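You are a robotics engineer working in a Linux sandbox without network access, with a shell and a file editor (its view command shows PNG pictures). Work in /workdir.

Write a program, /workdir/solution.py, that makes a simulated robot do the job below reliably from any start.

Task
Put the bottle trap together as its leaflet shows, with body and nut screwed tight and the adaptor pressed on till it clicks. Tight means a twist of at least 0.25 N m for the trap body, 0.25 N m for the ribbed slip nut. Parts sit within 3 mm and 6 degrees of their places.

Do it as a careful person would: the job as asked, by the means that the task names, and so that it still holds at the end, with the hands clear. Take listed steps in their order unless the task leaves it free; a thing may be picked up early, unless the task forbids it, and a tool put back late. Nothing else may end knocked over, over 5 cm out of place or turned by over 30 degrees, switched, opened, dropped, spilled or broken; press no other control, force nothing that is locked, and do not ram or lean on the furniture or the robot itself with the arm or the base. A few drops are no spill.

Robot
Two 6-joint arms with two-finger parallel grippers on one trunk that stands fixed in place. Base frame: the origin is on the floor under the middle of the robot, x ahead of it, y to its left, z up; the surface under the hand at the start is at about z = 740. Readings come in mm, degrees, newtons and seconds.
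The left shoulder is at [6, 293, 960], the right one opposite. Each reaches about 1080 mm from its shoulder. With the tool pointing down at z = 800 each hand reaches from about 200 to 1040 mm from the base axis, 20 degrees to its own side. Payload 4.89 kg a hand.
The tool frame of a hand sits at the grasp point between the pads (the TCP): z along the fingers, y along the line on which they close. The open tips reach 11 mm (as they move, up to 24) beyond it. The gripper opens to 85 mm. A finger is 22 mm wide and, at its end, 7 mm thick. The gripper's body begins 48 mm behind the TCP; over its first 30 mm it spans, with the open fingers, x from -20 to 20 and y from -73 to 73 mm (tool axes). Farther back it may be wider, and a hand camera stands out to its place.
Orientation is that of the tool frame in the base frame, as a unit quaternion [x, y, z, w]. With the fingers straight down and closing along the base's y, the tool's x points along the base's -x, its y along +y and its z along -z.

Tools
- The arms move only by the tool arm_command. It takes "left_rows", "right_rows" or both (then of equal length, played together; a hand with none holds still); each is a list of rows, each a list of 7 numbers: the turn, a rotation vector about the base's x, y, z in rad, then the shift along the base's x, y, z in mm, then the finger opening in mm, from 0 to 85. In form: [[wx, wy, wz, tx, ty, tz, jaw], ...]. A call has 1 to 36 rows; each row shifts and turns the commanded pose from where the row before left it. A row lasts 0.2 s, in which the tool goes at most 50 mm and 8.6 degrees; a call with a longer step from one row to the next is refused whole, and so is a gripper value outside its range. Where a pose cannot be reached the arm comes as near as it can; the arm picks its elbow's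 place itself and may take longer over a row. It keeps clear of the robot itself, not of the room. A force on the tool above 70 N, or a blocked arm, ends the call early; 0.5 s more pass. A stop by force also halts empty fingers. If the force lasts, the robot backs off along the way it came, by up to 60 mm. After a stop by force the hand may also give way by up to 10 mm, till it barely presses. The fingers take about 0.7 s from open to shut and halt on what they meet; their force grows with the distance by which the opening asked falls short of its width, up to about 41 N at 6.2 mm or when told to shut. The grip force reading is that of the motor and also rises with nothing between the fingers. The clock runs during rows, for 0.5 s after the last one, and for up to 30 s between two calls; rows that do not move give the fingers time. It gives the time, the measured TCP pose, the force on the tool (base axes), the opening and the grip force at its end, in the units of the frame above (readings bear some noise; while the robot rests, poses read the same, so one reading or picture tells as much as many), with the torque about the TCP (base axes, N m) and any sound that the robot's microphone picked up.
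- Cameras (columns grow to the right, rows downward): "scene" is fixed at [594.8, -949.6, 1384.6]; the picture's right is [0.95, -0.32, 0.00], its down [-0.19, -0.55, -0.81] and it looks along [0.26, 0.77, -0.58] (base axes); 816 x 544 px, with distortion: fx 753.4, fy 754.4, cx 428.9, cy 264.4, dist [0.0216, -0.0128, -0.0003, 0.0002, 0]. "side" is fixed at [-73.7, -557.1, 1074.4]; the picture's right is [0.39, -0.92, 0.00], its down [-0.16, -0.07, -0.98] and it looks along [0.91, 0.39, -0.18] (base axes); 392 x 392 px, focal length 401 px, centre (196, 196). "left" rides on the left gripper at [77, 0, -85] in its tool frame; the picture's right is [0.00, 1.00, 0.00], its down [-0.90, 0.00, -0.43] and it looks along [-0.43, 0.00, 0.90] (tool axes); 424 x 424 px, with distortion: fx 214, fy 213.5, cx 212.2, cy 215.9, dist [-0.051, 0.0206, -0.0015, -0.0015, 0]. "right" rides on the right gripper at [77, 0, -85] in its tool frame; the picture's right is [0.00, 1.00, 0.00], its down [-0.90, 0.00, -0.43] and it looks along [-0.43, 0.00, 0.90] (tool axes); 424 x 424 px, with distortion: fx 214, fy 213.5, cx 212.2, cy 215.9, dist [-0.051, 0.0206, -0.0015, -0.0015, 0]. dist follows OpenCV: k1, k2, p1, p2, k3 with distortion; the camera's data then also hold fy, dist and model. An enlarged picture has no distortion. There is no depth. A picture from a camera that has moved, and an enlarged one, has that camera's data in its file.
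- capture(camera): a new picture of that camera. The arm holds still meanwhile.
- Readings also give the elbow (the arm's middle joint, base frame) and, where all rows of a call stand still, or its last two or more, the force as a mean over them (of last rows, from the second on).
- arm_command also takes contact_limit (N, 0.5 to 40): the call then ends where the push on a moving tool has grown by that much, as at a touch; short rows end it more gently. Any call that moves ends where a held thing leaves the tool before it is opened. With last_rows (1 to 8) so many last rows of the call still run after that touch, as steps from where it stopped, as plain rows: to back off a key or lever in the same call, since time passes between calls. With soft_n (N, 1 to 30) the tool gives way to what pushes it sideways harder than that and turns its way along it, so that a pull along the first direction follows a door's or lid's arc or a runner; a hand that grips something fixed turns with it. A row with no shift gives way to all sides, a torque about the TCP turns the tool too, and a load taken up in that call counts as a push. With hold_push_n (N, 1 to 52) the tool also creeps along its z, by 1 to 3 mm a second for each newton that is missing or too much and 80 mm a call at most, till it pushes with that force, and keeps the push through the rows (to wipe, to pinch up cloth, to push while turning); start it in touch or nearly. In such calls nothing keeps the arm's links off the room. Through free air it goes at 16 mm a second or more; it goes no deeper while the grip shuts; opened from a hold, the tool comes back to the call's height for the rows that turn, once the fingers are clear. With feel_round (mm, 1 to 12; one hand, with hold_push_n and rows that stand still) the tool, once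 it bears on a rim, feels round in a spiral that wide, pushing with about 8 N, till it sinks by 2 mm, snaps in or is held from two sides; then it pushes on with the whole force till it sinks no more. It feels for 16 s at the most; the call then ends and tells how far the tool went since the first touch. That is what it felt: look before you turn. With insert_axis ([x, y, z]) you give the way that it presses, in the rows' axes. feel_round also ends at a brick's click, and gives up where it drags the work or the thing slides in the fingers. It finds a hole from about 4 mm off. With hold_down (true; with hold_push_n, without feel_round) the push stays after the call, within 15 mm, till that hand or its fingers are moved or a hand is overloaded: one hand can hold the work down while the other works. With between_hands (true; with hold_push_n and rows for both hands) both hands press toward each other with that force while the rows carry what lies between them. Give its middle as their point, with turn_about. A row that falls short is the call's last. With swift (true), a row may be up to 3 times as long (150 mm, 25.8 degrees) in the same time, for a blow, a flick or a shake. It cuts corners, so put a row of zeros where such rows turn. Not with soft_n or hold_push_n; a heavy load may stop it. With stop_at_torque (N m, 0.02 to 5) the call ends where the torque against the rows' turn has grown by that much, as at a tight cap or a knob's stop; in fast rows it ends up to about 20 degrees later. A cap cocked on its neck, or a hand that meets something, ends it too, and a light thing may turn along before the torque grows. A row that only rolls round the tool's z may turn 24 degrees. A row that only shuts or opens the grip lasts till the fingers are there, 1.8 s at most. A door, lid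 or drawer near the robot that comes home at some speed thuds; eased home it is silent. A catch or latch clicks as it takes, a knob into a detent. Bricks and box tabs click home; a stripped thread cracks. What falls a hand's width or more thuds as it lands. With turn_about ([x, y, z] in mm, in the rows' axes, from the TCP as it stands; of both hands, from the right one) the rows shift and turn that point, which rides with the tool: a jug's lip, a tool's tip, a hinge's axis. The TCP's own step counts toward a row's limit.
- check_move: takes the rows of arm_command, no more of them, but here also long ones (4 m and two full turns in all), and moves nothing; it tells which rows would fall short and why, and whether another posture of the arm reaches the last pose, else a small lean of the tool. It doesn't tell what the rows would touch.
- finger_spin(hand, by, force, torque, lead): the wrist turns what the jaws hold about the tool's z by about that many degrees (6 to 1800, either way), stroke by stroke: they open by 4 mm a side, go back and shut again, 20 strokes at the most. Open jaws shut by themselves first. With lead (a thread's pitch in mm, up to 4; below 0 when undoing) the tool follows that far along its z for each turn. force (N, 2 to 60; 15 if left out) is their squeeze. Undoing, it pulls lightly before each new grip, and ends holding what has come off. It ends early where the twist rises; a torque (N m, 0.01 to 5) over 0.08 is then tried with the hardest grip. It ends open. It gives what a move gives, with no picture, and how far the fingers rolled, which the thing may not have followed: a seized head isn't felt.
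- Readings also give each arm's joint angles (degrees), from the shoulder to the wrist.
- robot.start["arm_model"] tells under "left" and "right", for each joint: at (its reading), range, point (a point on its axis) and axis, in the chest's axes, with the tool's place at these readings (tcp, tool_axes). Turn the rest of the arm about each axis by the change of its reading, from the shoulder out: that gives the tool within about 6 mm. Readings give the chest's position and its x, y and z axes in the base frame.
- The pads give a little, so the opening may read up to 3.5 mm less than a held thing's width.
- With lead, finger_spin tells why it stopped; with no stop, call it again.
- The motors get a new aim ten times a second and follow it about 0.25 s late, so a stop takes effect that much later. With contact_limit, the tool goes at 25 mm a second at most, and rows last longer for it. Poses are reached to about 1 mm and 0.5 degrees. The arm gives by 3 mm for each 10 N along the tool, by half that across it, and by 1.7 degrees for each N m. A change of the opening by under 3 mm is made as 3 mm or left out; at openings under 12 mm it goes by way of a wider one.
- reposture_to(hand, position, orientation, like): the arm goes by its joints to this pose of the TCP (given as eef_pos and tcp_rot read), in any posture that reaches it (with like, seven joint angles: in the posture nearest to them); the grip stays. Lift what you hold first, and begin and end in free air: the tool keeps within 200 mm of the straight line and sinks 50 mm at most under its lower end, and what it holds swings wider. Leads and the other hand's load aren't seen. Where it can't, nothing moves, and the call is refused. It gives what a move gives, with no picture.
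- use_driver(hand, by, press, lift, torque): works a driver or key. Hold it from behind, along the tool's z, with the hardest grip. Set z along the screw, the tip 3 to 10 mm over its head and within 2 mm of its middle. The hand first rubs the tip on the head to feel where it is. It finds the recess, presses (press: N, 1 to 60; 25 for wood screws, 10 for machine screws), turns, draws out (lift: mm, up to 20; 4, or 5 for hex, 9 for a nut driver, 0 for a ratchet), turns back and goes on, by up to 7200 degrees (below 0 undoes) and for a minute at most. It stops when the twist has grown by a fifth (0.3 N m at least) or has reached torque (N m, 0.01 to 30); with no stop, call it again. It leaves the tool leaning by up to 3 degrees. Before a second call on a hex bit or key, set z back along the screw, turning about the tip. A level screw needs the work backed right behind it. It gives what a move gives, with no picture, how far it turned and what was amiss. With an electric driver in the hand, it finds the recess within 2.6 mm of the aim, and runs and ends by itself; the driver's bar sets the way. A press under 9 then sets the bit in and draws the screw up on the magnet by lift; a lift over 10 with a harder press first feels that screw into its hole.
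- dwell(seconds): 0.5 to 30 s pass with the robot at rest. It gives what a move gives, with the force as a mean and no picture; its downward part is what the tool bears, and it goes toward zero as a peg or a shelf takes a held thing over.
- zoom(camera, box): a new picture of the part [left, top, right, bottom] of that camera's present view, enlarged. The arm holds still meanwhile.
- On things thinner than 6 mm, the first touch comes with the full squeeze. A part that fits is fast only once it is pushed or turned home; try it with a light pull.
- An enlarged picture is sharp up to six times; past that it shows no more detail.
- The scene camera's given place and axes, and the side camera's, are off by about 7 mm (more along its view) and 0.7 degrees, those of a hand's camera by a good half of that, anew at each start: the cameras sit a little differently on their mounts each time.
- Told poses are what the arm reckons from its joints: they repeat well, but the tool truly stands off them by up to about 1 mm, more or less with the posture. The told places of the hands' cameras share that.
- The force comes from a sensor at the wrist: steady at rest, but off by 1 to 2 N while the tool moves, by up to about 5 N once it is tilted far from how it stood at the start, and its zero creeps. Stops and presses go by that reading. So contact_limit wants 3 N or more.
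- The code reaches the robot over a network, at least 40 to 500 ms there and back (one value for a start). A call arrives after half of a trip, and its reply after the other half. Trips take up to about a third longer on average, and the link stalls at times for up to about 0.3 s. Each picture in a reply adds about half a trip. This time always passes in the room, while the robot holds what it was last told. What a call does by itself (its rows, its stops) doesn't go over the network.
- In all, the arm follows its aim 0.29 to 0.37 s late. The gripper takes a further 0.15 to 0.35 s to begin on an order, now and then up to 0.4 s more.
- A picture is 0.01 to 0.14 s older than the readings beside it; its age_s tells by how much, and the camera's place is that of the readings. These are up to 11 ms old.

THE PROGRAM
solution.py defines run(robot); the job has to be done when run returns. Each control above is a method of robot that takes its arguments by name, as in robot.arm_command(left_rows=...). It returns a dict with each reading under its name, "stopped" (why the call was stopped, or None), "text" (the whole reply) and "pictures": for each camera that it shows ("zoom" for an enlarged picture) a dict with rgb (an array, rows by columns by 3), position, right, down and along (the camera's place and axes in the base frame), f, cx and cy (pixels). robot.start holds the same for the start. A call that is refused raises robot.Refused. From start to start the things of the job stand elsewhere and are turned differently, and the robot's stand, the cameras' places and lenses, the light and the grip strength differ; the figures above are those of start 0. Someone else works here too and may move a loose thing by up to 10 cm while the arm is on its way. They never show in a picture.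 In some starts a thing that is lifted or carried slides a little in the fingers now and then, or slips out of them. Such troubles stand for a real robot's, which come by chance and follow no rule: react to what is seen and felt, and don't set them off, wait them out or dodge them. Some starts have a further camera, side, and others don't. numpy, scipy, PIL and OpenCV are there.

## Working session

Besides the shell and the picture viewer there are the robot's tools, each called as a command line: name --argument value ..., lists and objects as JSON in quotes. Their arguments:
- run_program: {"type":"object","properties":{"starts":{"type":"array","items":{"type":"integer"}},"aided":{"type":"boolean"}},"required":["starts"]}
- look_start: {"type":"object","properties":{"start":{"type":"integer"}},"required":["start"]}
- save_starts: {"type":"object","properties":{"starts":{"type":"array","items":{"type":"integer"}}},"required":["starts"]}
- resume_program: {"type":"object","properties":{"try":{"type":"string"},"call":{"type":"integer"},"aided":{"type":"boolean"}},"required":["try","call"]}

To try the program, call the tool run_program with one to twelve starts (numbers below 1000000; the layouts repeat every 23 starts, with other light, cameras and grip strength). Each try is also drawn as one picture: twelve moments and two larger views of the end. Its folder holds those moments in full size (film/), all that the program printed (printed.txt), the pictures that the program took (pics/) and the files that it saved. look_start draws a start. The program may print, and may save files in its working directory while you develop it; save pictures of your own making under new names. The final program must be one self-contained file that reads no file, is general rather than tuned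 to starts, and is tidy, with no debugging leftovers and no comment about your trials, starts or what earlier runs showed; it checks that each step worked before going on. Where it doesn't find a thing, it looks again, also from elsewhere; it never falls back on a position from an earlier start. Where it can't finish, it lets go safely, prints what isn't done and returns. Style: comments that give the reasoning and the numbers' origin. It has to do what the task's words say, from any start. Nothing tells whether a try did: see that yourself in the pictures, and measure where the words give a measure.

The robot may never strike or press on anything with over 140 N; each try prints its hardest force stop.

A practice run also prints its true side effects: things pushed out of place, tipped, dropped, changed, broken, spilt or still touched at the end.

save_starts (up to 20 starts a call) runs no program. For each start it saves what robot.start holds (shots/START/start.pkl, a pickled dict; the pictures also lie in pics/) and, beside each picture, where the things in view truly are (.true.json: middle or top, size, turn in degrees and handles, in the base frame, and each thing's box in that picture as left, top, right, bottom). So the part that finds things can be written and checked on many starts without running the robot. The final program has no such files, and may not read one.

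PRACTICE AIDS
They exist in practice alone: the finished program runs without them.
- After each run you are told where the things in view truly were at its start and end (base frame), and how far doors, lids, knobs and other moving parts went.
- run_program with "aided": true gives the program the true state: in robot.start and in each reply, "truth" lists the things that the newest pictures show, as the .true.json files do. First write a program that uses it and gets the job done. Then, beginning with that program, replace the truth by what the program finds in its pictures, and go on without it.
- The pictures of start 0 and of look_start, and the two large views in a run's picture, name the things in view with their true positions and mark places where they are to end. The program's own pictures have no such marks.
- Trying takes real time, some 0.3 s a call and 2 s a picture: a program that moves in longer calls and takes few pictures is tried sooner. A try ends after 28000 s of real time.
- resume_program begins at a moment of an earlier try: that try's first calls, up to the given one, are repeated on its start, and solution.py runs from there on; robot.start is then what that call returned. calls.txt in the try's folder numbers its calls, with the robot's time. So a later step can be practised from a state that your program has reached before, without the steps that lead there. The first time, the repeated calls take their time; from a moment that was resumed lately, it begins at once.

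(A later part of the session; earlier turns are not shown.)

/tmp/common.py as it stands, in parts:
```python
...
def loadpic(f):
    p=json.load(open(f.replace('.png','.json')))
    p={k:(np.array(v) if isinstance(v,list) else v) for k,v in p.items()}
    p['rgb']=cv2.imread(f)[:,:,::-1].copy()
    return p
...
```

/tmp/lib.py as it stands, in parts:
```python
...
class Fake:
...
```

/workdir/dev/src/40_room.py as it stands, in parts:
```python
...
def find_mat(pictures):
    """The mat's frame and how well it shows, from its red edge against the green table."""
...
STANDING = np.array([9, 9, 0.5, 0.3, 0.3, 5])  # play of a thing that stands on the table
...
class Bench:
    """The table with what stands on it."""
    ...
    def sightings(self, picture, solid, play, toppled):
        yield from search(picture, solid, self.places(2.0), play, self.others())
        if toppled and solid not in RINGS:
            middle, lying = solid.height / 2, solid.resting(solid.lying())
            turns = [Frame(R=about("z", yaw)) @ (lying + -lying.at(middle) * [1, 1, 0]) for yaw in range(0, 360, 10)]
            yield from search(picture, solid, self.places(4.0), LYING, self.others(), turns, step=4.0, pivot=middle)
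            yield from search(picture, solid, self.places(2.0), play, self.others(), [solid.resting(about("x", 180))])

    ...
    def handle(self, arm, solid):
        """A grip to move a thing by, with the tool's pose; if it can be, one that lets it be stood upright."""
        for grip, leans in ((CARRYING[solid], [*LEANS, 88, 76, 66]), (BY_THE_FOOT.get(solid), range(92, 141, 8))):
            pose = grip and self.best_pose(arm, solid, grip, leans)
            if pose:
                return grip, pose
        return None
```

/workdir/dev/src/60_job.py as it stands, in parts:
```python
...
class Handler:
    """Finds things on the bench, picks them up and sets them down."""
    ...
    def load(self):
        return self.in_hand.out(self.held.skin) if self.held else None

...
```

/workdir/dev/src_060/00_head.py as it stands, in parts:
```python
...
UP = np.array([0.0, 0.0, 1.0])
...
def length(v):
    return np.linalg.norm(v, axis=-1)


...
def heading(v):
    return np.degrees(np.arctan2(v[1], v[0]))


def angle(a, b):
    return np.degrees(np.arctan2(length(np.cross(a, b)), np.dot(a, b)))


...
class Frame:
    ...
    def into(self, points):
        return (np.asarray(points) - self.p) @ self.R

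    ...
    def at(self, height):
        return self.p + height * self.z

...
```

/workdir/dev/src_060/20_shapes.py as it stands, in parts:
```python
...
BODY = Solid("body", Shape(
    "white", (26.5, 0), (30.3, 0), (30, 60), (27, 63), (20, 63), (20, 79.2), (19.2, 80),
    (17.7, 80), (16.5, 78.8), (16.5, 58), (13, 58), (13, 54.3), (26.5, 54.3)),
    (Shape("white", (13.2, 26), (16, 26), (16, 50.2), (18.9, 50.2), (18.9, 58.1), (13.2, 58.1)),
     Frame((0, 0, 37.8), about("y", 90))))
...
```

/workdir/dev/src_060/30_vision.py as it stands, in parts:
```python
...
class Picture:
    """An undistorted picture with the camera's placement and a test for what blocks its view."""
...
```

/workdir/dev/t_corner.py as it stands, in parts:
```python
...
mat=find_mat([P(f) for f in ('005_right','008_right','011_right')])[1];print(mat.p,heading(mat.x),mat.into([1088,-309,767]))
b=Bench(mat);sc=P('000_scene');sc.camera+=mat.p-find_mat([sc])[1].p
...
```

```bash
cd /workdir/dev; cat src/30_vision.py src/35_arm.py; cat t_corner.py
```

```text
# ---------------------------------------------------------------------------
# Seeing
# ---------------------------------------------------------------------------

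class Picture:
    """An undistorted picture with the camera's placement and a test for what blocks its view."""

    def __init__(self, data, camera=None, blocked=None):
        self.camera = camera or Frame(data["position"], np.column_stack([data["right"], data["down"], data["along"]]))
        self.blocked = blocked or (lambda points: np.zeros(len(points), bool))
        self.f, self.centre = float(data["f"]), np.array([data["cx"], data["cy"]]) - 0.5
        rgb = np.asarray(data["rgb"], np.float32)
        if data.get("dist") is not None:
            lens, ideal = (np.array([[self.f, 0, self.centre[0]], [0, fy, self.centre[1]], [0, 0, 1]])
                           for fy in (data.get("fy", self.f), self.f))
            maps = cv2.initUndistortRectifyMap(
                lens, np.array(data["dist"], float), None, ideal, rgb.shape[1::-1], cv2.CV_32FC1)
            rgb = cv2.remap(rgb, *maps, cv2.INTER_CUBIC, borderMode=cv2.BORDER_REPLICATE)
        # Logarithms make an edge in shadow count as much as one in full light; the 20 grey
        # levels keep the grain of dark places down.
        self.log = np.log(rgb.clip(0) + 20)
        self.size = np.array(rgb.shape[1::-1])
        self.slopes = {}

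    def pixels(self, points):
        seen = self.camera.into(points)
        return self.centre + self.f * seen[..., :2] / np.maximum(seen[..., 2:], 1.0)

    def shows(self, points):
        pixels = self.pixels(points)
        return ((pixels > 1) & (pixels < self.size - 2)).all(axis=1) & ~self.blocked(points)

    def box(self, points):
        """The box round some points, with a margin, at the picture's aspect and within it."""
        pixels = self.pixels(points).clip(0, self.size)
        low, high = pixels.min(axis=0), pixels.max(axis=0)
        half = self.size / 2 * np.clip(((high - low + 20) / self.size).max(), 1 / 6, 1)
        middle = np.clip((low + high) / 2, half, self.size - half)
        return [int(round(v)) for v in (*(middle - half), *(middle + half))]

    def scale(self, point):
        """Pixels per mm at a point."""
        return self.f / max(self.camera.into(point)[2], 40.0)

    def slope(self, blur):
        """The change to the right and downward per blur radius, for each colour."""
        blur = 1.25 ** round(np.log(max(blur, 0.8)) / np.log(1.25))
        if blur not in self.slopes:
            smooth = cv2.GaussianBlur(self.log, (0, 0), blur)
            dx, dy = (cv2.Sobel(smooth, -1, *order, scale=blur / 8) for order in ((1, 0), (0, 1)))
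            xx, xy, yy = (dx * dx).sum(axis=2), (dx * dy).sum(axis=2), (dy * dy).sum(axis=2)
            size = np.sqrt(xx + yy) + 1e-9
            grain = float(np.percentile(size[::3, ::3], 35))
            # The direction as a doubled angle, so that it is alike for light on dark and dark on light.
            direction = (xx - yy + 2j * xy) / (size * (size + 0.04 + 2 * grain))
            direction[[0, -1], :] = direction[:, [0, -1]] = 0
            self.slopes[blur] = dx, dy, direction.astype(np.complex64), grain
        return self.slopes[blur]

    def trace(self, solid, frame, spacing):
        """A placed solid's edge points, with their pixels and their normals in the picture."""
        points, tangents = solid.edges(frame, self.camera.p, spacing)
        pixels = self.pixels(points)
        along = unit(self.pixels(points + 0.01 * tangents) - pixels)
        return points, pixels, along[:, ::-1] * [-1, 1]


def sample(image, pixels):
    pixels = np.atleast_3d(pixels).reshape(len(pixels), -1, 2).astype(np.float32)
    return cv2.remap(image, pixels, None, cv2.INTER_CUBIC, borderMode=cv2.BORDER_REPLICATE)


def in_sight(picture, points, others):
    """Which points the picture shows, past the hand and past other placed solids."""
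    shown = picture.shows(points)
    for solid, frame in others:
        middle = frame.at(solid.height / 2) - picture.camera.p
        passes_by = length(np.cross(unit(points - picture.camera.p), middle))
        near = shown & (passes_by < np.hypot(solid.reach, solid.height / 2))
        if near.any():
            shown[near] = ~solid.hides(frame.into(points[near]), frame.into(picture.camera.p))
    return shown


def resemblance(picture, solid, R, places, step, pool=np.mean):
    """How well the picture's edges follow the solid's, turned by R, at each of many places."""
    scores = np.zeros(len(places))
    # Within a tile of a third of its distance the solid shows much the same edges.
    tile = length(places.mean(axis=0) - picture.camera.p) / 3
    tiles = np.round((places - places.mean(axis=0)) / tile) @ [1, 100, 10000]
    for members in (np.flatnonzero(tiles == key) for key in np.unique(tiles)):
        middle = Frame(places[members].mean(axis=0), R)
        if not picture.shows(places[members][::max(1, len(members) // 40)] + solid.height / 2 * middle.z).any():
            continue
        points, _, normals = picture.trace(solid, middle, 6.0)
        direction = picture.slope(0.5 * step * picture.scale(points.mean(axis=0)))[2]
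        shifts = ((places[members] - middle.p) @ picture.camera.R).astype(np.float32)
        x, y, z = (a[:, None] + b for a, b in zip(shifts.T, picture.camera.into(points).astype(np.float32).T))
        zoom = np.float32(picture.f) / np.maximum(z, 1)
        column, row = ((v * zoom + np.float32(c + 0.5)).astype(np.int32).clip(0, int(n) - 1)
                       for v, c, n in zip((x, y), picture.centre, picture.size))
        expected = ((normals[:, 0] - 1j * normals[:, 1]) ** 2).astype(np.complex64)
        scores[members] = pool((direction.ravel()[row * int(picture.size[0]) + column] * expected).real, axis=1)
    return scores


def candidates(picture, solid, turns, places, step, count):
    """The likeliest placements among the given turns and places, well apart from each other."""
    scores = np.array([resemblance(picture, solid, turn.R, places + turn.p, step) for turn in turns])
    best, scores = scores.argmax(axis=0), scores.max(axis=0)
    found = []
    while len(found) < count and scores.max() > 0.05:
        k = scores.argmax()
        found.append(turns[best[k]] + places[k])
        scores[length(places - places[k]) < 4 * step] = 0
    return found


def colour_match(picture, solid, frame, others=()):
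    """How much more of the solid's silhouette than of its surround has its colour (up to 1)."""
    pixels = picture.pixels(frame.out(solid.skin))
    cell = 1.5 * picture.scale(frame.at(solid.height / 2))
    low, high = np.clip([pixels.min(axis=0) - 5 * cell, pixels.max(axis=0) + 5 * cell], 0, picture.size - 1)
    ticks = [np.arange(a, b + cell, cell) for a, b in zip(low, high)]
    pixels = grid(*ticks)
    rays = unit(np.column_stack([(pixels - picture.centre) / picture.f, np.ones(len(pixels))]))
    far = length(frame.at(solid.height / 2) - picture.camera.p)
    inside = solid.hides(frame.into(picture.camera.out(2 * far * rays)), frame.into(picture.camera.p))
    near = cv2.dilate(inside.reshape(len(ticks[0]), -1).astype(np.uint8), np.ones((7, 7), np.uint8)).ravel() > 0
    near[near] = in_sight(picture, picture.camera.out(far * rays[near]), others)
    inside = inside[near]
    if min(inside.sum(), (~inside).sum()) < 20:
        return 0.0
    red, green, blue = sample(picture.log, pixels[near])[:, 0].T
    # The parts are neutral, blue or deep green, on a red mat and a pale green table.
    tint = green - (red + blue) / 2
    neutral = (green - red > -0.19) & (np.abs(tint) < 0.09)
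    light = green - np.median(green[~inside])
    tests = {
        "white": neutral & (light > -0.3),
        "grey": neutral & (light > -0.7) & (light < 0.9),
        "black": (light < np.where(neutral, 0.1, -0.4)) & (tint < 0.2) & (blue < red + 0.1),
        "green": tint > 0.27,
        "blue": (blue > red) & (blue > green)}
    like = np.any([tests[shape.colour] for shape, _ in solid.pieces], axis=0)
    return like[inside].mean() * (1 - like[~inside].mean())


class Sighting:
    """A solid's placement, refined from a guess till its edges lie on the picture's.

    play says how far it may be from the guess: three shifts and three turns, in the base's
    axes and about the point of its axis at the height pivot. The support is the share of its
    edges that the picture bears out; the merit also goes by its colour, unless the edges leave no doubt.
    """

    SEEDS = np.vstack([np.zeros(6), np.random.default_rng(0).normal(size=(80, 6))])

    def __init__(self, picture, solid, guess, play, others=(), pivot=0.0, within=3.0):
        self.picture, self.solid, self.frame, self.others = picture, solid, guess, others
        self.support = self.colour = self.merit = self.evidence = 0.0
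        stiffness = np.diag(1 / np.r_[play[:3], np.radians(play[3:])] ** 2)
        moved = np.zeros(6)
        for reach in sorted({max(within, 3.0), 3.0, 1.2, 0.5}, reverse=True):
            points, pixels, normals = picture.trace(solid, self.frame, 2.5)
            shown = in_sight(picture, points, others)
            self.shown = shown.mean()
            if shown.sum() < 20:
                return
            points, pixels, normals = points[shown], pixels[shown], normals[shown]
            centre = self.frame.at(pivot)
            scale = picture.scale(points.mean(axis=0))
            motions = [*np.eye(3), *(np.cross(axis, points - centre) for axis in np.eye(3))]
            effect = np.stack([((picture.pixels(points + 1e-4 * m) - pixels) * normals).sum(axis=1) / 1e-4
                               for m in motions], axis=1)
            # Edges count as matched within the model's error, the pixels' and that of working linearly.
            tolerance = np.hypot(0.45, scale * (0.1 + 0.1 * reach))
            change = self.best_change(pixels, normals, effect, max(reach * scale, 1.5), tolerance, stiffness, moved)
            moved += change
            R = rotation(change[3:]) @ self.frame.R
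            self.frame = Frame(centre + change[:3] - pivot * R[:, 2], R)
        self.colour = colour_match(picture, solid, self.frame, others)
        # Up to 0.3 of the edges can match by chance, so what is mostly hidden counts for less.
        self.evidence = (self.support - 0.3) * len(points)
        self.merit = self.support * max(self.colour, self.support - 0.15) * min(1.0, self.shown / 0.6)

    def nearest_edges(self, pixels, normals, offsets, blur):
        """For each offset along each normal: where the nearest edge is, and how clear (0 to 1)."""
        dx, dy, _, grain = self.picture.slope(blur)
        dx, dy = (sample(d, pixels[:, None] + offsets[:, None] * normals[:, None]) for d in (dx, dy))
        nx, ny = normals[:, None, :1], normals[:, None, 1:]
        across, along = length(dx * nx + dy * ny), length(dy * nx - dx * ny)
        before, after = np.roll(across, 1, axis=1), np.roll(across, -1, axis=1)
        peak = (across > before) & (across >= after) & (across > 2 * along) & (across > 2 * grain)
        peak[:, [0, -1]] = False
        place = offsets + 0.5 * (offsets[1] - offsets[0]) * (after - before) / (2 * across - before - after + 1e-9)
        place = np.where(peak, place, 1e3)
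        index = np.arange(len(offsets))
        left = np.maximum.accumulate(np.where(peak, index, 0), axis=1)
        right = np.minimum.accumulate(np.where(peak, index, index[-1])[:, ::-1], axis=1)[:, ::-1]
        rows = np.arange(len(pixels))[:, None]
        nearest = np.where(np.abs(place[rows, left] - offsets) < np.abs(place[rows, right] - offsets), left, right)
        clear = across ** 2 / (across ** 2 + (3 * grain + 0.003) ** 2)
        return place[rows, nearest], clear[rows, nearest]

    def best_change(self, pixels, normals, effect, reach, tolerance, stiffness, moved):
        """Chamfers put like edges 1 mm apart, so the match is run from many seeds and the best kept."""
        step = max(0.5, tolerance / 3)
        offsets = span(1.5 * reach + 2, step)
        edge, clear = self.nearest_edges(pixels, normals, offsets, 0.8 * tolerance)
        rows = np.arange(len(pixels))
        scatter = np.linalg.inv(effect.T @ effect * 12 / (len(pixels) * reach ** 2) + stiffness)
        changes = self.SEEDS @ np.linalg.cholesky(scatter).T
        # Neighbouring points share their errors: about ten count as one measurement.
        worth = 0.1 / tolerance ** 2
        products = (effect[:, :, None] * effect[:, None, :]).reshape(-1, 36)
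        for width in tolerance * np.array([3, 2, 2, 1.5, 1, 1, 1]):
            shifts = changes @ effect.T
            bins = np.rint((shifts - offsets[0]) / step).astype(int).clip(0, len(offsets) - 1)
            match = 1 / (1 + ((edge[rows, bins] - shifts) / width) ** 2)
            weights = worth * clear[rows, bins] * match ** 2
            normal = (weights @ products).reshape(-1, 6, 6)
            pull = (weights * edge[rows, bins]) @ effect - stiffness @ moved
            changes = np.linalg.solve(normal + stiffness, pull[..., None])[..., 0]
        support = (clear[rows, bins] * match).sum(axis=1)
        best = np.argmax(0.1 * support - ((changes + moved) ** 2 @ stiffness).sum(axis=1))
        self.support = support[best] / len(pixels)
        return changes[best]


def search(picture, solid, places, play, others=(), turns=(Frame(),), count=20, step=2.0, pivot=0.0):
    """Sightings of a solid at the given places and turns, the most convincing first."""
    found = []
    for guess in candidates(picture, solid.core, turns, places, step, count):
        if count < 5 or colour_match(picture, solid.core, guess, others) > 0.15:
            found.append(Sighting(picture, solid.core, guess, play, others, pivot, 1.5 * step))
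    found.sort(key=lambda sighting: -sighting.merit)
    found = [a for k, a in enumerate(found) if all(length(a.frame.p - b.frame.p) > 20 for b in found[:k])][:3]
    if solid.core is not solid:
        # The round core was found first; the outlet may point any way from it.
        for k, core in enumerate(found):
            spins = [Frame(R=core.frame.R @ about("z", spin)) for spin in range(0, 360, 5)]
            scores = [resemblance(picture, solid, spin.R, core.frame.p[None], 3.0, np.sum)[0] for spin in spins]
            found[k] = Sighting(picture, solid, spins[np.argmax(scores)] + core.frame.p, play, others, pivot)
    return sorted(found, key=lambda sighting: -sighting.merit)


# ---------------------------------------------------------------------------
# The arm
# ---------------------------------------------------------------------------

ROLL_LIMIT = 166.0  # the last joint's range is 175 either way
LIMB_RADIUS = 58.0  # of the joints' housings
BEAM_EDGE = np.array([165.0, 797.0])  # x and z of the upper front edge of the beam that bears the arms
CAMERA_TIP = (100, 16, -78)  # its housing's outer corner, in the tool's frame
CAMERA_OUT = 77.0  # how far its lens is from the tool's axis
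SHUT = 1.2  # an opening below this has nothing in it
PAD_GIVE = 3.5  # by how much the opening may read off a held thing's width
STIFFNESS = 1.9  # N for each mm by which the aim lies beyond what the tool bears on


def tip_depth(gap):
    """How far the fingertips reach past the TCP: they swing on links 57 mm long."""
    return 11 + 57.15 * (np.sqrt(1 - ((gap / 2 - 5) / 57.15) ** 2) - 0.755)


def hand_boxes(gap):
    """The hand as boxes in (x, |y|, z) of the tool frame: their low and high corners.

    The first three are the finger, then come the gripper's body, the wrist, its cable box and the camera.
    """
    y, tip = gap / 2, tip_depth(gap)
    boxes = np.array([
        [(-11, y, tip - 5), (11, y + 9, tip)],
        [(-11, y, tip - 40), (11, y + 14.5, tip - 5)],
        [(-20, y, -48), (20, min(73, y + 42), tip - 38)],
        [(-20, -1, -78), (20, min(73, y + 56), -48)],
        [(-30, -1, -103), (30, 50, -67)],
        [(-42, -1, -190), (42, 42, -103)],
        [(-58, -1, -170), (-35, 22, -92)],
        [(35, -1, -128), CAMERA_TIP]], float)
    return boxes[:, 0], boxes[:, 1]


class Hand:
    """A hand as something that is in the way or in the view, like a Solid; limbs are points along its arm."""

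    radius, reach, height = 0.0, 220.0, 0.0

    def __init__(self, gap, limbs=None):
        self.limbs = limbs
        self.low, self.high = hand_boxes(gap)
        half = np.vstack([grid(*(np.linspace(a, b, int((b - a) / 14) + 2) for a, b in zip(low, high)))
                          for low, high in zip(self.low, self.high)])
        self.skin = np.vstack([half, half * [1, -1, 1]])

    def hides(self, points, eye):
        apart = length(eye - eye.clip(self.low, self.high)) > 18  # A camera doesn't see its own housing.
        hidden = np.zeros(len(points), bool)
        for mirror in ([1, 1, 1], [1, -1, 1]):
            a, b = ((corner[apart, None] - eye * mirror) / ((points - eye) * mirror + 1e-9)
                    for corner in (self.low - 0.8, self.high + 0.8))
            hidden |= (np.minimum(a, b).max(axis=2).clip(0) < np.maximum(a, b).min(axis=2).clip(None, 1)).any(axis=0)
        return hidden


class Arm:
    """One arm: its kinematics, its moves and its camera."""

    def __init__(self, robot, side):
        self.robot, self.side, self.readings, self.zero = robot, side, {}, 0.0
        self.note(robot.start)
        self.opening = min(85.0, self.gap)
        model = robot.start["arm_model"][side]
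        joints = np.vstack([model["point"], model["tcp"]]) + robot.start["chest position"]
        hinge = np.array(model["axis"][1])
        self.base = joints[0]
        # The shoulder, elbow and wrist lie in parallel planes, each offset from the base's axis.
        self.offsets = (joints[2:6] - self.base) @ hinge
        self.upper, self.fore = length(np.cross(joints[3:5] - joints[2:4], hinge))
        self.knuckle = length(np.cross(joints[7] - joints[5], self.pose.z))
        self.hand = (joints[7] - joints[5]) @ self.pose.z
        self.lens = Picture(robot.start["pictures"][side])
        self.mount = self.pose.inverse() @ self.lens.camera

    def note(self, reply):
        prefix = self.side + "_"
        self.readings.update({key[len(prefix):]: value for key, value in reply.items() if key.startswith(prefix)})
        self.pose = Frame(self.readings["eef_pos"], Rotation.from_quat(self.readings["tcp_rot"]).as_matrix())
        self.gap = self.readings["finger_gap"]
        self.tips = self.pose.at(tip_depth(self.gap))[2]  # their height
        self.flipped = self.readings["joint angles"][5] < 0
        self.push = self.readings["force"][2] - self.zero
        return reply

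    # Kinematics

    def plane(self, p, z):
        """For a TCP and tool axis: the wrist's centre, the hinge axis and the last link's direction."""
        wrist = p - self.hand * z
        out = wrist - self.base
        bearing = np.arctan2(out[1], out[0]) - np.arcsin(np.clip(self.offsets[3] / length(out[:2]), -1, 1))
        hinge = np.array([-np.sin(bearing), np.cos(bearing), 0])
        return wrist, hinge, unit(np.cross(z, hinge)) * (-1 if self.flipped else 1)

    def roll(self, pose):
        """The last joint's angle, anticlockwise as seen from behind the hand."""
        link = self.plane(pose.p, pose.z)[2]
        return heading([-link @ pose.x, -link @ pose.y])

    def turn_to(self, pose):
        return abs(self.roll(pose) - self.roll(self.pose))

    def posed(self, p, roll, z=-UP):
        link = self.plane(np.asarray(p, float), z)[2]
        return Frame(p, np.column_stack([-link, np.cross(link, z), z]) @ about("z", -roll))

    def limbs(self, pose):
        """Points along the arm's links, elbow up; None if the pose is out of reach."""
        wrist, hinge, link = self.plane(pose.p, pose.z)
        knuckle = wrist - self.knuckle * link
        chord = knuckle - self.offsets[3] * hinge - self.base
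        far = length(chord)
        # The last 8 mm of the reach take the elbow's last 16 degrees, where it steers badly.
        if not 200 < far < self.upper + self.fore - 8 or abs(self.roll(pose)) > ROLL_LIMIT + 3:
            return None
        along = (far ** 2 + self.upper ** 2 - self.fore ** 2) / (2 * far)
        elbow = (along * chord + np.sqrt(self.upper ** 2 - along ** 2) * np.cross(chord, hinge)) / far
        upper_arm = self.base + self.offsets[0] * hinge + np.linspace(0 * elbow, elbow, 6)
        forearm = self.base + self.offsets[1] * hinge + np.linspace(elbow, chord, 6)
        return np.vstack([upper_arm, forearm, knuckle, wrist])

    def turned_over(self):
        """The arm as it would stand with its wrist flipped: pointing outward, in the free air ahead of the chest."""
        arm, p = copy(self), np.array([400.0, 0.0, TABLE + 260])
        if not arm.flipped:
            arm.flipped = True
            arm.pose = arm.posed(p, 0, unit(unit((p - arm.base) * [1, 1, 0]) - 0.3 * UP))
        return arm

    def between(self, a, b, step=35.0, turn=7.5):
        """Poses from a to b. Going by the last joint's angle keeps off its end stop."""
        rolls, tilt = (self.roll(a), self.roll(b)), angle(a.z, b.z)
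        count = max(1, int(np.ceil(max(length(b.p - a.p) / step, np.hypot(rolls[1] - rolls[0], tilt) / turn))))
        while True:
            poses = [a] + [self.posed(a.p + s * (b.p - a.p), rolls[0] + s * (rolls[1] - rolls[0]),
                                      rotation(np.radians(s * tilt) * unit(np.cross(a.z, b.z))) @ a.z)
                           for s in np.arange(1, count + 1) / count]
            if min(np.sum(m.R * n.R) for m, n in zip(poses, poses[1:])) > 1 + 2 * np.cos(np.radians(turn + 0.5)):
                return poses[1:]
            count += 1 + count // 10

    # Moves

    def play(self, rows, **options):
        """Run rows of a turn and a shift; tells why they were stopped, if they were."""
        for k in range(0, len(rows), 36):
            batch = [[*map(float, row), float(self.opening)] for row in rows[k:k + 36]]
            self.reply = self.note(self.robot.arm_command(**{self.side + "_rows": batch}, **options))
            if self.reply["stopped"]:
                return self.reply["stopped"]
            if "out of reach" in self.reply["text"]:
                raise OutOfReach("the arm could not reach a pose")
        return None

    def follow(self, poses, **options):
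        poses = [self.pose, *poses]
        return self.play([np.r_[Rotation.from_matrix(b.R @ a.R.T).as_rotvec(), b.p - a.p]
                          for a, b in zip(poses, poses[1:] + poses[-1:])], **options)

    def move(self, *stations, step=35.0, turn=7.5):
        legs = zip([self.pose, *stations], stations)
        stopped = stations and self.follow([pose for a, b in legs for pose in self.between(a, b, step, turn)])
        if stopped:
            raise Setback(stopped)

    def flip_wrist(self):
        """Turn the wrist over, so that its last link stands above a level hand rather than below."""
        pose, angles = self.turned_over().pose, self.readings["joint angles"]
        self.note(self.robot.reposture_to(hand=self.side, position=pose.p.tolist(), like=[*angles[:4], 0, -90, 0],
                                          orientation=Rotation.from_matrix(pose.R).as_quat().tolist()))

    def settle(self, pose):
        """Make up for what a move fell short by. The joints stick and slip by half a millimetre."""
        for _ in range(2):
            miss = pose.p - self.pose.p
            if length(miss) > 0.7:
                self.shift(0.7 * miss)

    def feel(self, pose, step=4.0, limit=5.0):
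        """Go toward a pose till something is touched; tells whether it was."""
        stopped = self.follow(self.between(self.pose, pose, step), contact_limit=limit)
        if stopped and "left the tool" in stopped:
            raise Setback(stopped)
        return bool(stopped)

    def shift(self, by, step=4.0):
        """Shift the arm's aim, which under a load lies beyond the measured pose."""
        count = int(length(by) / step) + 1
        return self.play([np.r_[0, 0, 0, by / count]] * count + [np.zeros(6)])

    def ease(self):
        """Take the push off. The aim stays where it is put, so the hand would drop as it opens."""
        if self.push > 2:
            self.shift(UP * (self.push - 1) / STIFFNESS, step=8.0)

    def tare(self):
        """Take the present readings for no load, since the sensor's zero creeps."""
        self.zero, self.push = self.readings["force"][2], 0.0

    def rest(self):
        self.play(np.zeros((3, 6)))

    def fingers(self, opening):
        if opening != self.opening:
            self.opening = opening
            self.rest()

    # The hand's camera

    def picture(self, points=None):
        """The camera's whole view, or an enlarged picture of the part that holds the points."""
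        if points is None:
            reply = self.robot.capture(camera=self.side)
        else:
            self.lens.camera = self.pose @ self.mount
            reply = self.robot.zoom(camera=self.side, box=self.lens.box(points))
        pose, hand, eye = self.pose, Hand(self.gap), self.mount.p
        return Picture(reply["pictures"][self.side if points is None else "zoom"], pose @ self.mount,
                       lambda points: hand.hides(pose.into(points), eye))

    def calibrate(self, groups):
        """Correct the camera's mount till each group of sightings shows one place on the table; gives those."""
        sightings = [(k, s) for k, group in enumerate(groups) for s in group]
        poses = [s.picture.camera @ self.mount.inverse() for _, s in sightings]
        # A sighting is good to half a pixel across the view and, going by size, to 1 % along it.
        rays = [s.frame.p - s.picture.camera.p for _, s in sightings]
        scatters = [(0.1 + 0.5 / s.picture.scale(s.frame.p)) ** 2 * np.eye(3) + 0.01 ** 2 * np.outer(ray, ray)
                    for (_, s), ray in zip(sightings, rays)]
        weights = np.linalg.inv(np.linalg.cholesky(scatters))

        def mount(x):
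            return self.mount @ Frame(x[:3], rotation(np.radians(x[3:6])))

        def misfit(x):
            places = x[6:].reshape(-1, 2)
            errors = [weight @ ((pose @ mount(x)).out(s.picture.camera.into(s.frame.p)) - [*places[k], TABLE])
                      for (k, s), pose, weight in zip(sightings, poses, weights)]
            # The mount as given is off by no more than some 8 mm and half a degree.
            return np.r_[np.ravel(errors), x[:3] / 8.0, x[3:6] / 0.5]

        x = np.r_[np.zeros(6), np.ravel([group[0].frame.p[:2] for group in groups])]
        for loss in ("soft_l1", "cauchy"):
            x = least_squares(misfit, x, loss=loss).x
        LOG("mount", x[:6], np.median(np.abs(misfit(x))), misfit(x)[-15:-6])
        self.mount = mount(x)
        return x[6:].reshape(-1, 2)
from lib import *
d='/workdir/runs/060_start3033/pics/'
P=lambda f:Picture(loadpic(d+f+'.png'))
mat=find_mat([P(f) for f in ('005_right','008_right','011_right')])[1];print(mat.p,heading(mat.x),mat.into([1088,-309,767]))
b=Bench(mat);sc=P('000_scene');sc.camera+=mat.p-find_mat([sc])[1].p
ims=[]
for f in ('198_zoom','203_right'):
    p=Picture(loadpic(d+f+'.png'),sc.camera if 'zoom' in f else None)
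    S=list(b.sightings(p,BODY,STANDING,True))
    for s in S: print(f,'%.2f %.2f %.2f %.2f'%(s.merit,s.support,s.colour,s.shown),mat.into(s.frame.at(40)),round(s.frame.tilt),round(heading(s.frame.z@mat.R)))
    middle, lying = 40, BODY.resting(BODY.lying())
    turns = [Frame(R=about("z", yaw)) @ (lying + -lying.at(middle) * [1, 1, 0]) for yaw in range(0, 360, 10)]
    S=search(p,BODY,mat.out(grid(range(200,280,4),range(160,240,4),[0])),LYING,[],turns,count=4,step=4.,pivot=40.)
    for s in S: print('  local','%.2f %.2f %.2f %.2f'%(s.merit,s.support,s.colour,s.shown),mat.into(s.frame.at(40)),round(s.frame.tilt),round(heading(s.frame.z@mat.R)))
    ims.append(overlay(p,[(BODY,S[0].frame)],500))
sheet(ims,2)
```

```bash
cd /workdir/dev; cat lib.py; cat t_plan.py; cat ../runs/060_start3033/printed.txt; ls ../runs/060_start3033 ../runs/063_start3030; cmp cand_060.py ../solution.py && echo same
```

```text
import glob,sys,time,pickle,os
os.environ['OPENBLAS_NUM_THREADS']='1'
from common import load,loadpic,tframe
for _f in sorted(glob.glob('/workdir/dev/src/*.py')): exec(compile(open(_f).read(),_f,'exec'))
LOG=lambda *a,**k:None
np.set_printoptions(precision=2,suppress=True,linewidth=200)
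BY={p.name:p for p in PARTS}
def truths(th):
    o={}
    for k,t in th.items():
        n=k.split()[-1]
        if n in BY:
            f=Frame(t['centre'][:2]+[TABLE],about('z',t['yaw']))
            o[BY[n]]=f+(-14.2*f.x if n=='body' else 0)
    return o
def overlay(pic,items,W=600,crop=True,sp=2):
    im=(np.exp(pic.log)-20).clip(0,255)[:,:,::-1]
    qs=[]
    for s,f in items:
        P,q,n=pic.trace(s,f,sp);qs.append((q,in_sight(pic,P,[x for x in items if x[0] is not s])))
    if crop and qs: a=np.vstack([q for q,_ in qs]);lo=a.min(0)-10;hi=a.max(0)+10
    else: lo=np.zeros(2);hi=pic.size
    k=W/(hi-lo).max();m=(lo+hi)/2
    im=cv2.warpAffine(im,np.array([[k,0,W/2-k*m[0]],[0,k,W/2-k*m[1]]]),(W,W),flags=cv2.INTER_CUBIC).clip(0,255)
    im=(255*(im/255.)**.65).astype(np.uint8)
    for q,ok in qs:
        for (u,v),o in zip(((q-m)*k+W/2).clip(-99,W+99),ok): cv2.circle(im,(int(u*16),int(v*16)),10,(0,255,255) if o else (0,0,255),-1,cv2.LINE_AA,4)
    return im
def sheet(ims,cols,out='/workdir/dev/m1.png'):
    ims=list(ims)
    while len(ims)%cols: ims.append(ims[0]*0)
    cv2.imwrite(out,np.vstack([np.hstack(ims[k:k+cols]) for k in range(0,len(ims),cols)]))
class Fake:
    def __init__(s,start): s.start=start
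def boxes_on(im,pic,pose,gap,k=1,n=7):
    for j,(lo,hi) in enumerate(zip(*hand_boxes(gap))):
        if j>=n: break
        for m in (1,-1):
            C=grid(*zip(lo,hi));q=pic.pixels(pose.out(C*[1,m,1]))*k
            for a in range(8):
                for b in (1,2,4):
                    if not a&b and not(lo[1]<0 and b!=2 and not a&2): cv2.line(im,tuple(q[a].astype(int)),tuple(q[a|b].astype(int)),[(0,255,255),(255,0,255),(0,255,0)][j%3],1,cv2.LINE_AA)
    return im
def loadv(run,n):
    d=pickle.load(open(f'{run}/v{n}.pkl','rb'));tool=Frame(*d['tool']);cam=Frame(*d['cam']);eye=tool.into(cam.p)
    pic=Picture(dict(rgb=d['rgb'],f=d['f'],cx=d['c'][0]+.5,cy=d['c'][1]+.5),cam,lambda P:Hand(d['gap']).hides(tool.into(P),eye))
    sol=BY.get(d['name']) or [j for j in (joined(PARTS[:k]) for k in range(2,9)) if len(j.pieces)==d['n']][0]
    return pic,sol,Frame(*d['frame']),tool,d['gap']
def records(run):
    o=[];f=open(f'{run}/rec.pkl','rb')
    try:
        while True:o.append(pickle.load(f))
    except EOFError: return o
def mount_of(run):
    import re
    R0=pickle.load(open(f'{run}/rec.pkl','rb'))[2];j=Handler(Fake(R0))
    l=[x for x in open(f'{run}/log.txt') if x.startswith('mount')][0];x=np.array(re.search(r'\[(.*?)\]',l).group(1).split(),float)
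    j.arm.mount=j.arm.mount@Frame(x[:3],rotation(np.radians(x[3:])));return j
def glances(run):
    j=mount_of(run);a=j.arm
    for k,(c,kw,r) in enumerate(records(run)):
        if a.side+'_eef_pos' in r: a.note(r)
        if c=='capture' and kw['camera']==a.side and r.get('truth'):
            a.robot=type('R',(),{'capture':staticmethod(lambda camera,r=r:r)})
            yield k,j,a.picture(),{t['name']:t for t in r['truth']}
def restore(run,name):
    import __main__
    g=globals();src=open('/workdir/dev/devlog.py').read()
    exec(src[:src.index('def LOG(')],g);g['_J']=[None]
    run=glob.glob('/workdir/runs/%s*'%run)[0];f=glob.glob(f'{run}/state{name}_*.pkl')[0]
    return _restore(f,Fake({}),int(f[:-4].split('_')[-1]))
"""kinematic dry run of the planner: t_plan.py [seed] [starts...]"""
from lib import *
import lib
seed=int(sys.argv[1]) if len(sys.argv)>1 else 0
class Sim:
    def __init__(s,d):
        s.start=d;s.P={a:Frame(d[a+'_eef_pos'],Rotation.from_quat(d[a+'_tcp_rot']).as_matrix()) for a in('left','right')};s.q={a:90 for a in s.P};s.g={a:85 for a in s.P};s.t=0
    def rep(s):
        r=dict(stopped=None,text='')
        for a,p in s.P.items(): r.update({a+'_eef_pos':p.p,a+'_tcp_rot':Rotation.from_matrix(p.R).as_quat(),a+'_finger_gap':s.g[a],a+'_force':[0,0,0],a+'_wrist_torque':[0,0,0],a+'_joint angles':[0,0,0,0,0,s.q[a],0]})
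        return r
    def arm_command(s,**k):
        for a in s.P:
            for r in k.get(a+'_rows',[]):
                assert length(r[:3])<np.radians(8.6) or length(r[:2])<1e-6
                s.P[a]=Frame(s.P[a].p+r[3:6],rotation(r[:3])@s.P[a].R);s.t+=.2
                s.g[a]=r[6] if r[6]>0 and r[6]!=getattr(s,"w",0)-9 else (52 if a==s.j.helper.side else s.w)
        s.t+=.8;return s.rep()
    def reposture_to(s,hand,position,orientation,like):
        s.P[hand]=Frame(position,Rotation.from_quat(orientation).as_matrix());s.q[hand]=-90;return s.rep()
class Dry(Assembler):
    def glance(s,t): pass
    def measure_held(s): return True
    def pick(s,solid,grip,pose):
        s.robot.w=grip.width
        if angle(pose.z,-UP)>1 or s.moving: o.append('%s%d'%(solid.name,round(angle(pose.z,-UP))))
        super().pick(solid,grip,pose)
    moving=False
    def rehome(s,*a):
        s.moving=True
        try: super().rehome(*a)
        finally: s.moving=False
    def high_way(s,*g):
        if s.held: o.append('^')
        return super().high_way(*g)
    def inspect(s,p): pass
    def look_at_trap(s): pass
    def find_outlet(s): pass
    def gauge(s,p): s.withdraw();s.over_trap(SEATS[p]+p.height,GRIPS[p].width-12);s.withdraw();return 0
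    def on_trap(s,p,part,**k):
        import types;return types.SimpleNamespace(frame=s.things[s.trap]+SEATS[part]*UP,support=1,merit=1,shown=1,colour=1)
    def screw(s,p): s.arm.fingers(60);return True
    click=screw
Arm.picture=lambda *a:None
for st in map(int,sys.argv[2:]) if len(sys.argv)>2 else range(23):
    d,th=load(st);T=truths(th);r=Sim(d);j=r.j=Dry(r);j.things.update(T);t=time.time();o=[]
    rng=np.random.default_rng([seed,st])
    for _ in range(200 if seed else 0):
        p=PARTS[rng.integers(8)];f=j.things[p]+np.r_[rng.normal(size=2)*40,0]
        if (abs(j.bench.mat.into(f.p)[:2])<MAT_HALF).all() and length(f.p[:2])<1060 and all(length(f.p-g.p)>p.reach+q.reach+10 for q,g in j.bench.others(p)):
            j.things[p]=f
            if rng.random()<.3: break
    def topple(part):
        for _ in range(500):
            R=about('z',rng.uniform(0,360))@(about('x',180) if rng.random()<.15 and part in (NUT,ADAPTOR) else part.lying()@about('z',rng.choice([-78,78])))
            f=part.resting(R);f=f+(j.bench.mat.out([rng.uniform(-200,250),rng.uniform(-185,244),0])-f.at(part.height/2)*[1,1,0]);P=f.out(part.skin)
            if j.bench.room(P).min()>0 and all(length((P[::3,None]-g.out(q.skin)[::3])[...,:2]).min()>5 for q,g in j.bench.others(part)):
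                j.things[part]=f;o.append('\n   <%s %d %d y%d t%d>'%(part.name,*j.bench.mat.into(f.at(part.height/2))[:2],heading(f.z@j.bench.mat.R),f.tilt));return
    try:
        j.helper.move(j.helper.posed([330,.36*j.helper.base[1],1100],0));j.arm.move(j.home(0,950));j.moor();o.append('dock%+d/%d r%d t%d'%(j.bench.mat.into(j.things[BOWL].p)[1],heading(j.helper.pose.z@j.bench.mat.R),j.helper.roll(j.helper.pose),j.bench.off_table(j.helper.limbs(j.helper.pose)).min()))
        for part in PARTS[1:]:
            if seed>=100 and part not in RINGS:
                f0=j.things[part];topple(part)
                try: j.add(part);continue
                except Setback as e: o.append('!!!!!! '+str(e));j.held=None;j.arm.fingers(70);j.withdraw();j.things[part]=f0
            j.add(part)
        j.travel(j.home(0,TABLE+330))
    except Setback as e: o.append('!!!!!! '+str(e))
    print(st,j.arm.side[0],*o,'| %.0fs cpu %.0f'%(r.t,time.time()-t),flush=True)
Trying again: the bowl is not in the fingers.
Trying again: stopped in row 6 (right hand): the held thing left the tool; the commanded pose is now the measured one.
Trying again: stopped in row 6 (right hand): the held thing left the tool; the commanded pose is now the measured one.
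Trying again: stopped in row 13 (right hand): the held thing left the tool; the commanded pose is now the measured one.
Trying again: the body is not on the trap.
Trying again: the body is not on the trap.
Trying again: the body is not on the trap.
Trying again: the body is not on the trap.
Trying again: the body is not on the trap.
Trying again: the body is not on the trap.
Not done: fit the body, fit the tube, fit the washer, fit the nut, fit the adaptor, leave the trap standing. Reason: the body is not on the trap.
../runs/060_start3033:
calls.txt
film
film.png
pics
printed.txt
solution.py

../runs/063_start3030:
calls.txt
film
film.png
log.txt
pics
printed.txt
rec.pkl
solution.py
v1.pkl
v2.pkl
v3.pkl
v4.pkl
v5.pkl
v6.pkl
same
```

```bash
cd /workdir/dev; cat >> t_corner.py <<'E'
    if 'zoom' in f: BODYF=S[0].frame
d0,th=load(3033%23)
j=Handler(Fake(d0));print(j.arm.side,j.bench.mat.p,mat.p,length(BODYF.at(40)-j.arm.base))
b.things[BODY]=BODYF
print(b.handle(j.arm,BODY))
for dx in (0,-10,-20,-30,-40,-60):
  for dy in (0,-20):
    b.things[BODY]=BODYF+mat.x*dx+mat.y*dy
    h=b.handle(j.arm,BODY);print(dx,dy,h and (h[0].width,angle(h[1].z,-UP)))
E
python t_corner.py; cat ../runs/063_start3030/printed.txt
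```

```text
  File "/workdir/dev/t_corner.py", line 17
    if 'zoom' in f: BODYF=S[0].frame
IndentationError: unexpected indent
```

```bash
cd /workdir/dev; cat > t_corner2.py <<'E'
from lib import *
d='/workdir/runs/060_start3033/pics/'
P=lambda f:Picture(loadpic(d+f+'.png'))
mat=find_mat([P(f) for f in ('005_right','008_right','011_right')])[1]
b=Bench(mat);sc=P('000_scene');sc.camera+=mat.p-find_mat([sc])[1].p
p=Picture(loadpic(d+'198_zoom.png'),sc.camera)
F=max(b.sightings(p,BODY,STANDING,True),key=lambda s:s.merit).frame
print(mat.into(F.at(40)),F.tilt,heading(F.z@mat.R))
d0,th=load(3033%23)
j=Handler(Fake(d0));print(j.arm.side,j.bench.mat.p,mat.p,length(F.at(40)-j.arm.base))
for dx in (0,-10,-20,-30,-40,-60):
  for dy in (0,-20):
    b.things[BODY]=F+(mat.x*dx+mat.y*dy)
    h=b.handle(j.arm,BODY);print(dx,dy,h and (h[0].width,round(angle(h[1].z,-UP))))
E
python t_corner2.py; echo; cat ../runs/063_start3030/printed.txt; tail -3 ../runs/063_start3030/calls.txt
```

```text
[209.48 201.12  30.25] 91.48995593294585 -81.24599228279638
right [ 802. -310.  740.] [ 806. -314.  740.] 1058.2850681566597
0 0 (39, 45)
0 -20 (39, 45)
-10 0 (39, 38)
-10 -20 (39, 38)
-20 0 (39, 53)
-20 -20 (39, 53)
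-30 0 (39, 53)
-30 -20 (39, 53)
-40 0 (39, 51)
-40 -20 (39, 51)
-60 0 (39, 51)
-60 -20 (39, 51)

25 65.3 s zoom
26 65.9 s zoom
27 66.5 s zoom
```

```bash
cd /workdir/dev; cat ed.py; echo ----; cat mk3.py; echo ----; cat x3_body.py; echo ----; cat devlog.py; echo ----; cat common.py; sed -n '1,32p;170,215p' ../runs/060_start3033/calls.txt | cut -c1-150; ls ../runs/060_start3033/pics | grep png | tr '\n' ' '
```

```text
def sub(f,a,b):
    import glob
    f=glob.glob(f'/workdir/dev/src/{f}*')[0] if f[0].isdigit() else f
    s=open(f).read(); assert s.count(a)==1,(f,a,s.count(a)); open(f,'w').write(s.replace(a,b))
def cut(f,a,b,new):
    """replace from marker a up to (not including) marker b (None: end)"""
    import glob
    f=glob.glob(f'/workdir/dev/src/{f}*')[0]
    s=open(f).read(); assert s.count(a)==1,(a,s.count(a)); i=s.index(a); j=s.index(b,i+1) if b else len(s)
    open(f,'w').write(s[:i]+new+s[j:])
----
"""mk3.py RUN STATEFILE N body.py -> x3.py with a slim embedded state"""
import sys,base64,zlib,io,glob
src=''.join(open(f).read() for f in sorted(glob.glob('src/*.py')))+open('devlog.py').read()
exec(src)
j=_restore(sys.argv[1],_Count(None),int(sys.argv[2]))
for p in (j.scene,j.arm.lens,j.helper.lens): p.log=None;p.slopes={}
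j.arm.reply=j.helper.reply={k:v for k,v in j.arm.reply.items() if k not in('pictures','truth')}
o=io.BytesIO();_P(o).dump(j);b=base64.b64encode(zlib.compress(o.getvalue())).decode();print(len(b))
open('x3.py','w').write("\nSTATE = '%s'\nNBUILT = %s\n"%(b,sys.argv[2])+open(sys.argv[3]).read())
----
def run(robot):
    j = _restore(STATE, robot, NBUILT); ring = j.built[-1]
    r = robot.dwell(seconds=0.5)
    j.arm.note(r); j.helper.note(r); j.arm.opening = j.arm.opening if j.arm.gap < 60 else 70.0
    j.bench.hands = [(Hand(j.helper.gap), j.helper.pose)]
    t = [x for x in robot.capture(camera=j.arm.side)['truth'] if x['name'] == 'trap bowl'][0]
    R = list(j.things.values())[-1].R
    if ring is SEAL: j.things.clear(); j.things[j.trap] = Frame([*t['centre'][:2], TABLE])
    T = (robot, ring.name)
    LOG("start", T=(robot, ring.name, 'bowl'))
    j.fasten(ring)
    LOG("end", T=(robot, ring.name, 'bowl'))
----

import pickle as _pk, time as _time, traceback as _tb
np.set_printoptions(precision=2, suppress=True, linewidth=250)
_N = [0, 0]
def _fmt(x):
    if isinstance(x, (float, np.floating)): return '%.2f' % x
    if isinstance(x, tuple): return '(' + ' '.join(map(_fmt, x)) + ')'
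    return ' '.join(str(x).split())
class _P(_pk.Pickler):
    def persistent_id(s, o):
        if isinstance(o, _Count): return 'robot'
        if isinstance(o, Solid): return o.name if o in PARTS else 'trap'
        if isinstance(o, type) and globals().get(o.__name__) is o: return 'class ' + o.__name__
        if getattr(o, '__name__', '') == '<lambda>': return 'lambda'
def _restore(path, robot, n):
    trap = joined(PARTS[:n]) if n > 1 else BOWL
    class U(_pk.Unpickler):
        def persistent_load(s, k):
            if k.startswith('class '): return globals()[k[6:]]
            return {'robot': robot, 'trap': trap, 'lambda': lambda p: np.zeros(len(p), bool), **{p.name: p for p in PARTS}}[k]
    import io, base64, zlib
    j = U(io.BytesIO(zlib.decompress(base64.b64decode(path))) if len(path) > 500 else open(path, 'rb')).load(); _J[0] = j
    return j
def LOG(*a, S=None, V=None, T=None, J=None):
    if J is not None:
        _P(open('state%d_%d.pkl' % (_N[1], len(J.built)), 'wb')).dump(J)
        if str(a[0]).startswith('STATE'): return
    t = (' ' if str(a[0]).startswith(' ') else '') + ' '.join(map(_fmt, a))
    if S is not None and hasattr(S, 'reply'):
        r = S.reply
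        t += ' | #%d t%.0f z%.1f F%s Tz%.2f g%.1f/%.0f %s %s' % (_N[1], r['time_s'], S.pose.p[2], S.readings['force'], S.readings['wrist_torque'][2], S.gap, S.readings['gripper_force'], (r['stopped'] or '').split('):')[-1][:28], {k: v for k, v in r.items() if not k.startswith(('left', 'right', 'chest', 'stopped')) and k not in ('text', 'truth', 'pictures', 'time_s', 'arm_model')} or '')
    if V is not None and V[1]:
        _N[0] += 1; p, s = V; t += ' v%d' % _N[0]
        _pk.dump(dict(rgb=(np.exp(p.log) - 20).round().clip(0, 255).astype('u1'), f=p.f, c=p.centre, cam=(p.camera.p, p.camera.R), name=s.solid.name, n=len(s.solid.pieces), frame=(s.frame.p, s.frame.R), tool=(_J[0].arm.pose.p, _J[0].arm.pose.R), gap=_J[0].arm.gap), open('v%d.pkl' % _N[0], 'wb'))
    if T is not None and 'truth' in T[0].start:
        for x in T[0].capture(camera=_J[0].arm.side).get('truth') or []:
            if x['name'].split()[-1] in T[1:]: t += ' {%s %s y%s t%s %s}' % (x['name'].split()[-1], x['centre'][:2], x.get('yaw'), x.get('tilt'), x.get('foot_top_z'))
    with open('log.txt', 'a') as f: print(t.replace('.0,', ',').replace('.0]', ']'), file=f)
_J = [None]
_init = Handler.__init__
def _i(self, robot): _J[0] = self; _init(self, robot)
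Handler.__init__ = _i
class _Count:
    def __init__(s, r): s._r = r
    def __getattr__(s, k):
        v = getattr(s._r, k)
        if k in ('arm_command', 'capture', 'zoom', 'dwell', 'check_move', 'finger_spin', 'reposture_to'):
            def f(**kw):
                _N[1] += 1
                r = v(**kw)
                with open('rec.pkl', 'ab') as o: _pk.dump((k, kw, r), o)
                return r
            return f
        return v
_run = run
def run(robot):
    with open('rec.pkl', 'wb') as o: _pk.dump(('start', {}, robot.start), o)
    try: _run(_Count(robot))
    except Exception: LOG('CRASH', _tb.format_exc()[-900:]); raise
    LOG('cpu', _time.process_time())
----
import pickle,json,glob,numpy as np,cv2
def load(s):
    d=pickle.load(open(f'/workdir/shots/{s}/start.pkl','rb'))
    th={}
    for f in glob.glob(f'/workdir/shots/{s}/pics/*.true.json'):
        for t in json.load(open(f))['things']: th[t['name']]=t
    return d,th
def loadpic(f):
    p=json.load(open(f.replace('.png','.json')))
    p={k:(np.array(v) if isinstance(v,list) else v) for k,v in p.items()}
    p['rgb']=cv2.imread(f)[:,:,::-1].copy()
    return p
def proj(p,X):
    X=np.asarray(X,float)-p['position']
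    z=X@p['along']; x=X@p['right']/z; y=X@p['down']/z
    if 'dist' in p:
        k1,k2,p1,p2,k3=p['dist']; r=x*x+y*y; g=1+k1*r+k2*r*r+k3*r**3
        x,y=x*g+2*p1*x*y+p2*(r+2*x*x),y*g+p1*(r+2*y*y)+2*p2*x*y
    return np.stack([p['cx']+p['f']*x,p['cy']+p.get('fy',p['f'])*y],-1)
def ray(p,uv):
    uv=np.asarray(uv,float).reshape(-1,1,2)
    K=np.array([[p['f'],0,p['cx']],[0,p.get('fy',p['f']),p['cy']],[0,0,1]])
    n=cv2.undistortPoints(uv,K,np.asarray(p.get('dist',np.zeros(5)),float)).reshape(-1,2)
    d=n[:,:1]*p['right']+n[:,1:]*p['down']+p['along']
    return (d/np.linalg.norm(d,axis=1,keepdims=True)).squeeze()
def tframe(th):
    t=th['wooden linen tray']; a=np.radians(t['yaw']+90)
    return np.array(t['centre'][:2]+[0.]),np.array([[np.cos(a),np.sin(a),0],[-np.sin(a),np.cos(a),0],[0,0,1]])
1 4.3 s arm_command
2 7.7 s arm_command
3 9.1 s arm_command
4 9.4 s capture
5 13.7 s arm_command
6 14.1 s capture
7 21.4 s arm_command
8 21.7 s capture
9 37.9 s arm_command
10 39.6 s arm_command
11 40.0 s zoom
12 42.0 s arm_command
13 42.3 s zoom
14 47.0 s arm_command
15 47.3 s zoom
16 49.3 s arm_command
17 49.6 s zoom
18 54.3 s arm_command
19 54.6 s zoom
20 56.7 s arm_command
21 57.0 s zoom
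22 60.8 s arm_command
23 63.1 s arm_command
24 63.4 s capture
25 70.2 s arm_command
26 71.5 s arm_command
27 72.9 s arm_command
28 74.8 s arm_command
29 76.6 s arm_command
30 80.4 s arm_command
31 81.8 s arm_command
32 83.9 s arm_command
170 406.5 s capture
171 420.0 s arm_command
172 420.3 s capture
173 433.3 s arm_command
174 435.5 s arm_command
175 437.6 s arm_command
176 439.2 s arm_command
177 441.5 s arm_command
178 442.9 s arm_command
179 444.5 s arm_command
180 446.7 s arm_command
181 449.5 s arm_command
182 449.8 s capture
183 456.5 s zoom
184 474.1 s arm_command
185 475.4 s arm_command
186 475.8 s capture
187 488.4 s arm_command
188 488.8 s capture
189 501.8 s arm_command
190 502.1 s capture
191 513.9 s arm_command
192 514.2 s capture
193 525.4 s arm_command
194 527.4 s arm_command
195 529.4 s arm_command
196 530.9 s arm_command
197 533.3 s arm_command
198 534.8 s arm_command
199 536.4 s arm_command
200 538.5 s arm_command
201 541.1 s arm_command
202 541.5 s capture
203 548.7 s zoom
204 566.1 s arm_command
205 567.3 s arm_command
206 567.6 s capture
207 580.1 s arm_command
208 580.4 s capture
209 593.5 s arm_command
210 593.9 s capture
211 606.3 s arm_command
212 606.7 s capture
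213 618.7 s arm_command
214 620.8 s arm_command
215 622.8 s arm_command
000_left.png 000_right.png 000_scene.png 000_side.png 005_right.png 008_right.png 011_right.png 015_zoom.png 017_zoom.png 020_zoom.png 022_zoom.png 025_zoom.png 027_zoom.png 031_right.png 049_right.png 050_zoom.png 062_right.png 067_right.png 068_zoom.png 074_zoom.png 077_zoom.png 087_right.png 092_right.png 097_right.png 098_zoom.png 112_right.png 117_right.png 118_zoom.png 126_zoom.png 127_zoom.png 130_zoom.png 139_zoom.png 142_right.png 150_zoom.png 151_zoom.png 154_zoom.png 162_zoom.png 167_right.png 168_zoom.png 179_right.png 184_right.png 185_zoom.png 189_zoom.png 197_right.png 198_zoom.png 201_right.png 203_right.png 206_right.png 208_right.png 219_right.png 220_zoom.png 224_right.png 227_right.png 229_right.png 231_right.png 242_right.png 244_zoom.png 247_right.png 250_right.png 252_right.png 254_right.png 265_right.png 266_zoom.png 270_right.png 272_right.png 274_right.png 277_right.png 287_right.png 288_zoom.png 292_right.png 294_right.png 296_right.png 299_right.png 309_right.png 310_zoom.png 314_right.png 316_right.png 318_right.png 321_right.png 331_right.png 332_zoom.png 336_right.png 338_right.png 340_right.png 342_right.png 
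```

save_starts --starts '[3033]'

```text
shots/3033: start.pkl, pics/000_scene.true.json, pics/000_right.true.json, pics/000_left.true.json, pics/000_side.true.json
```

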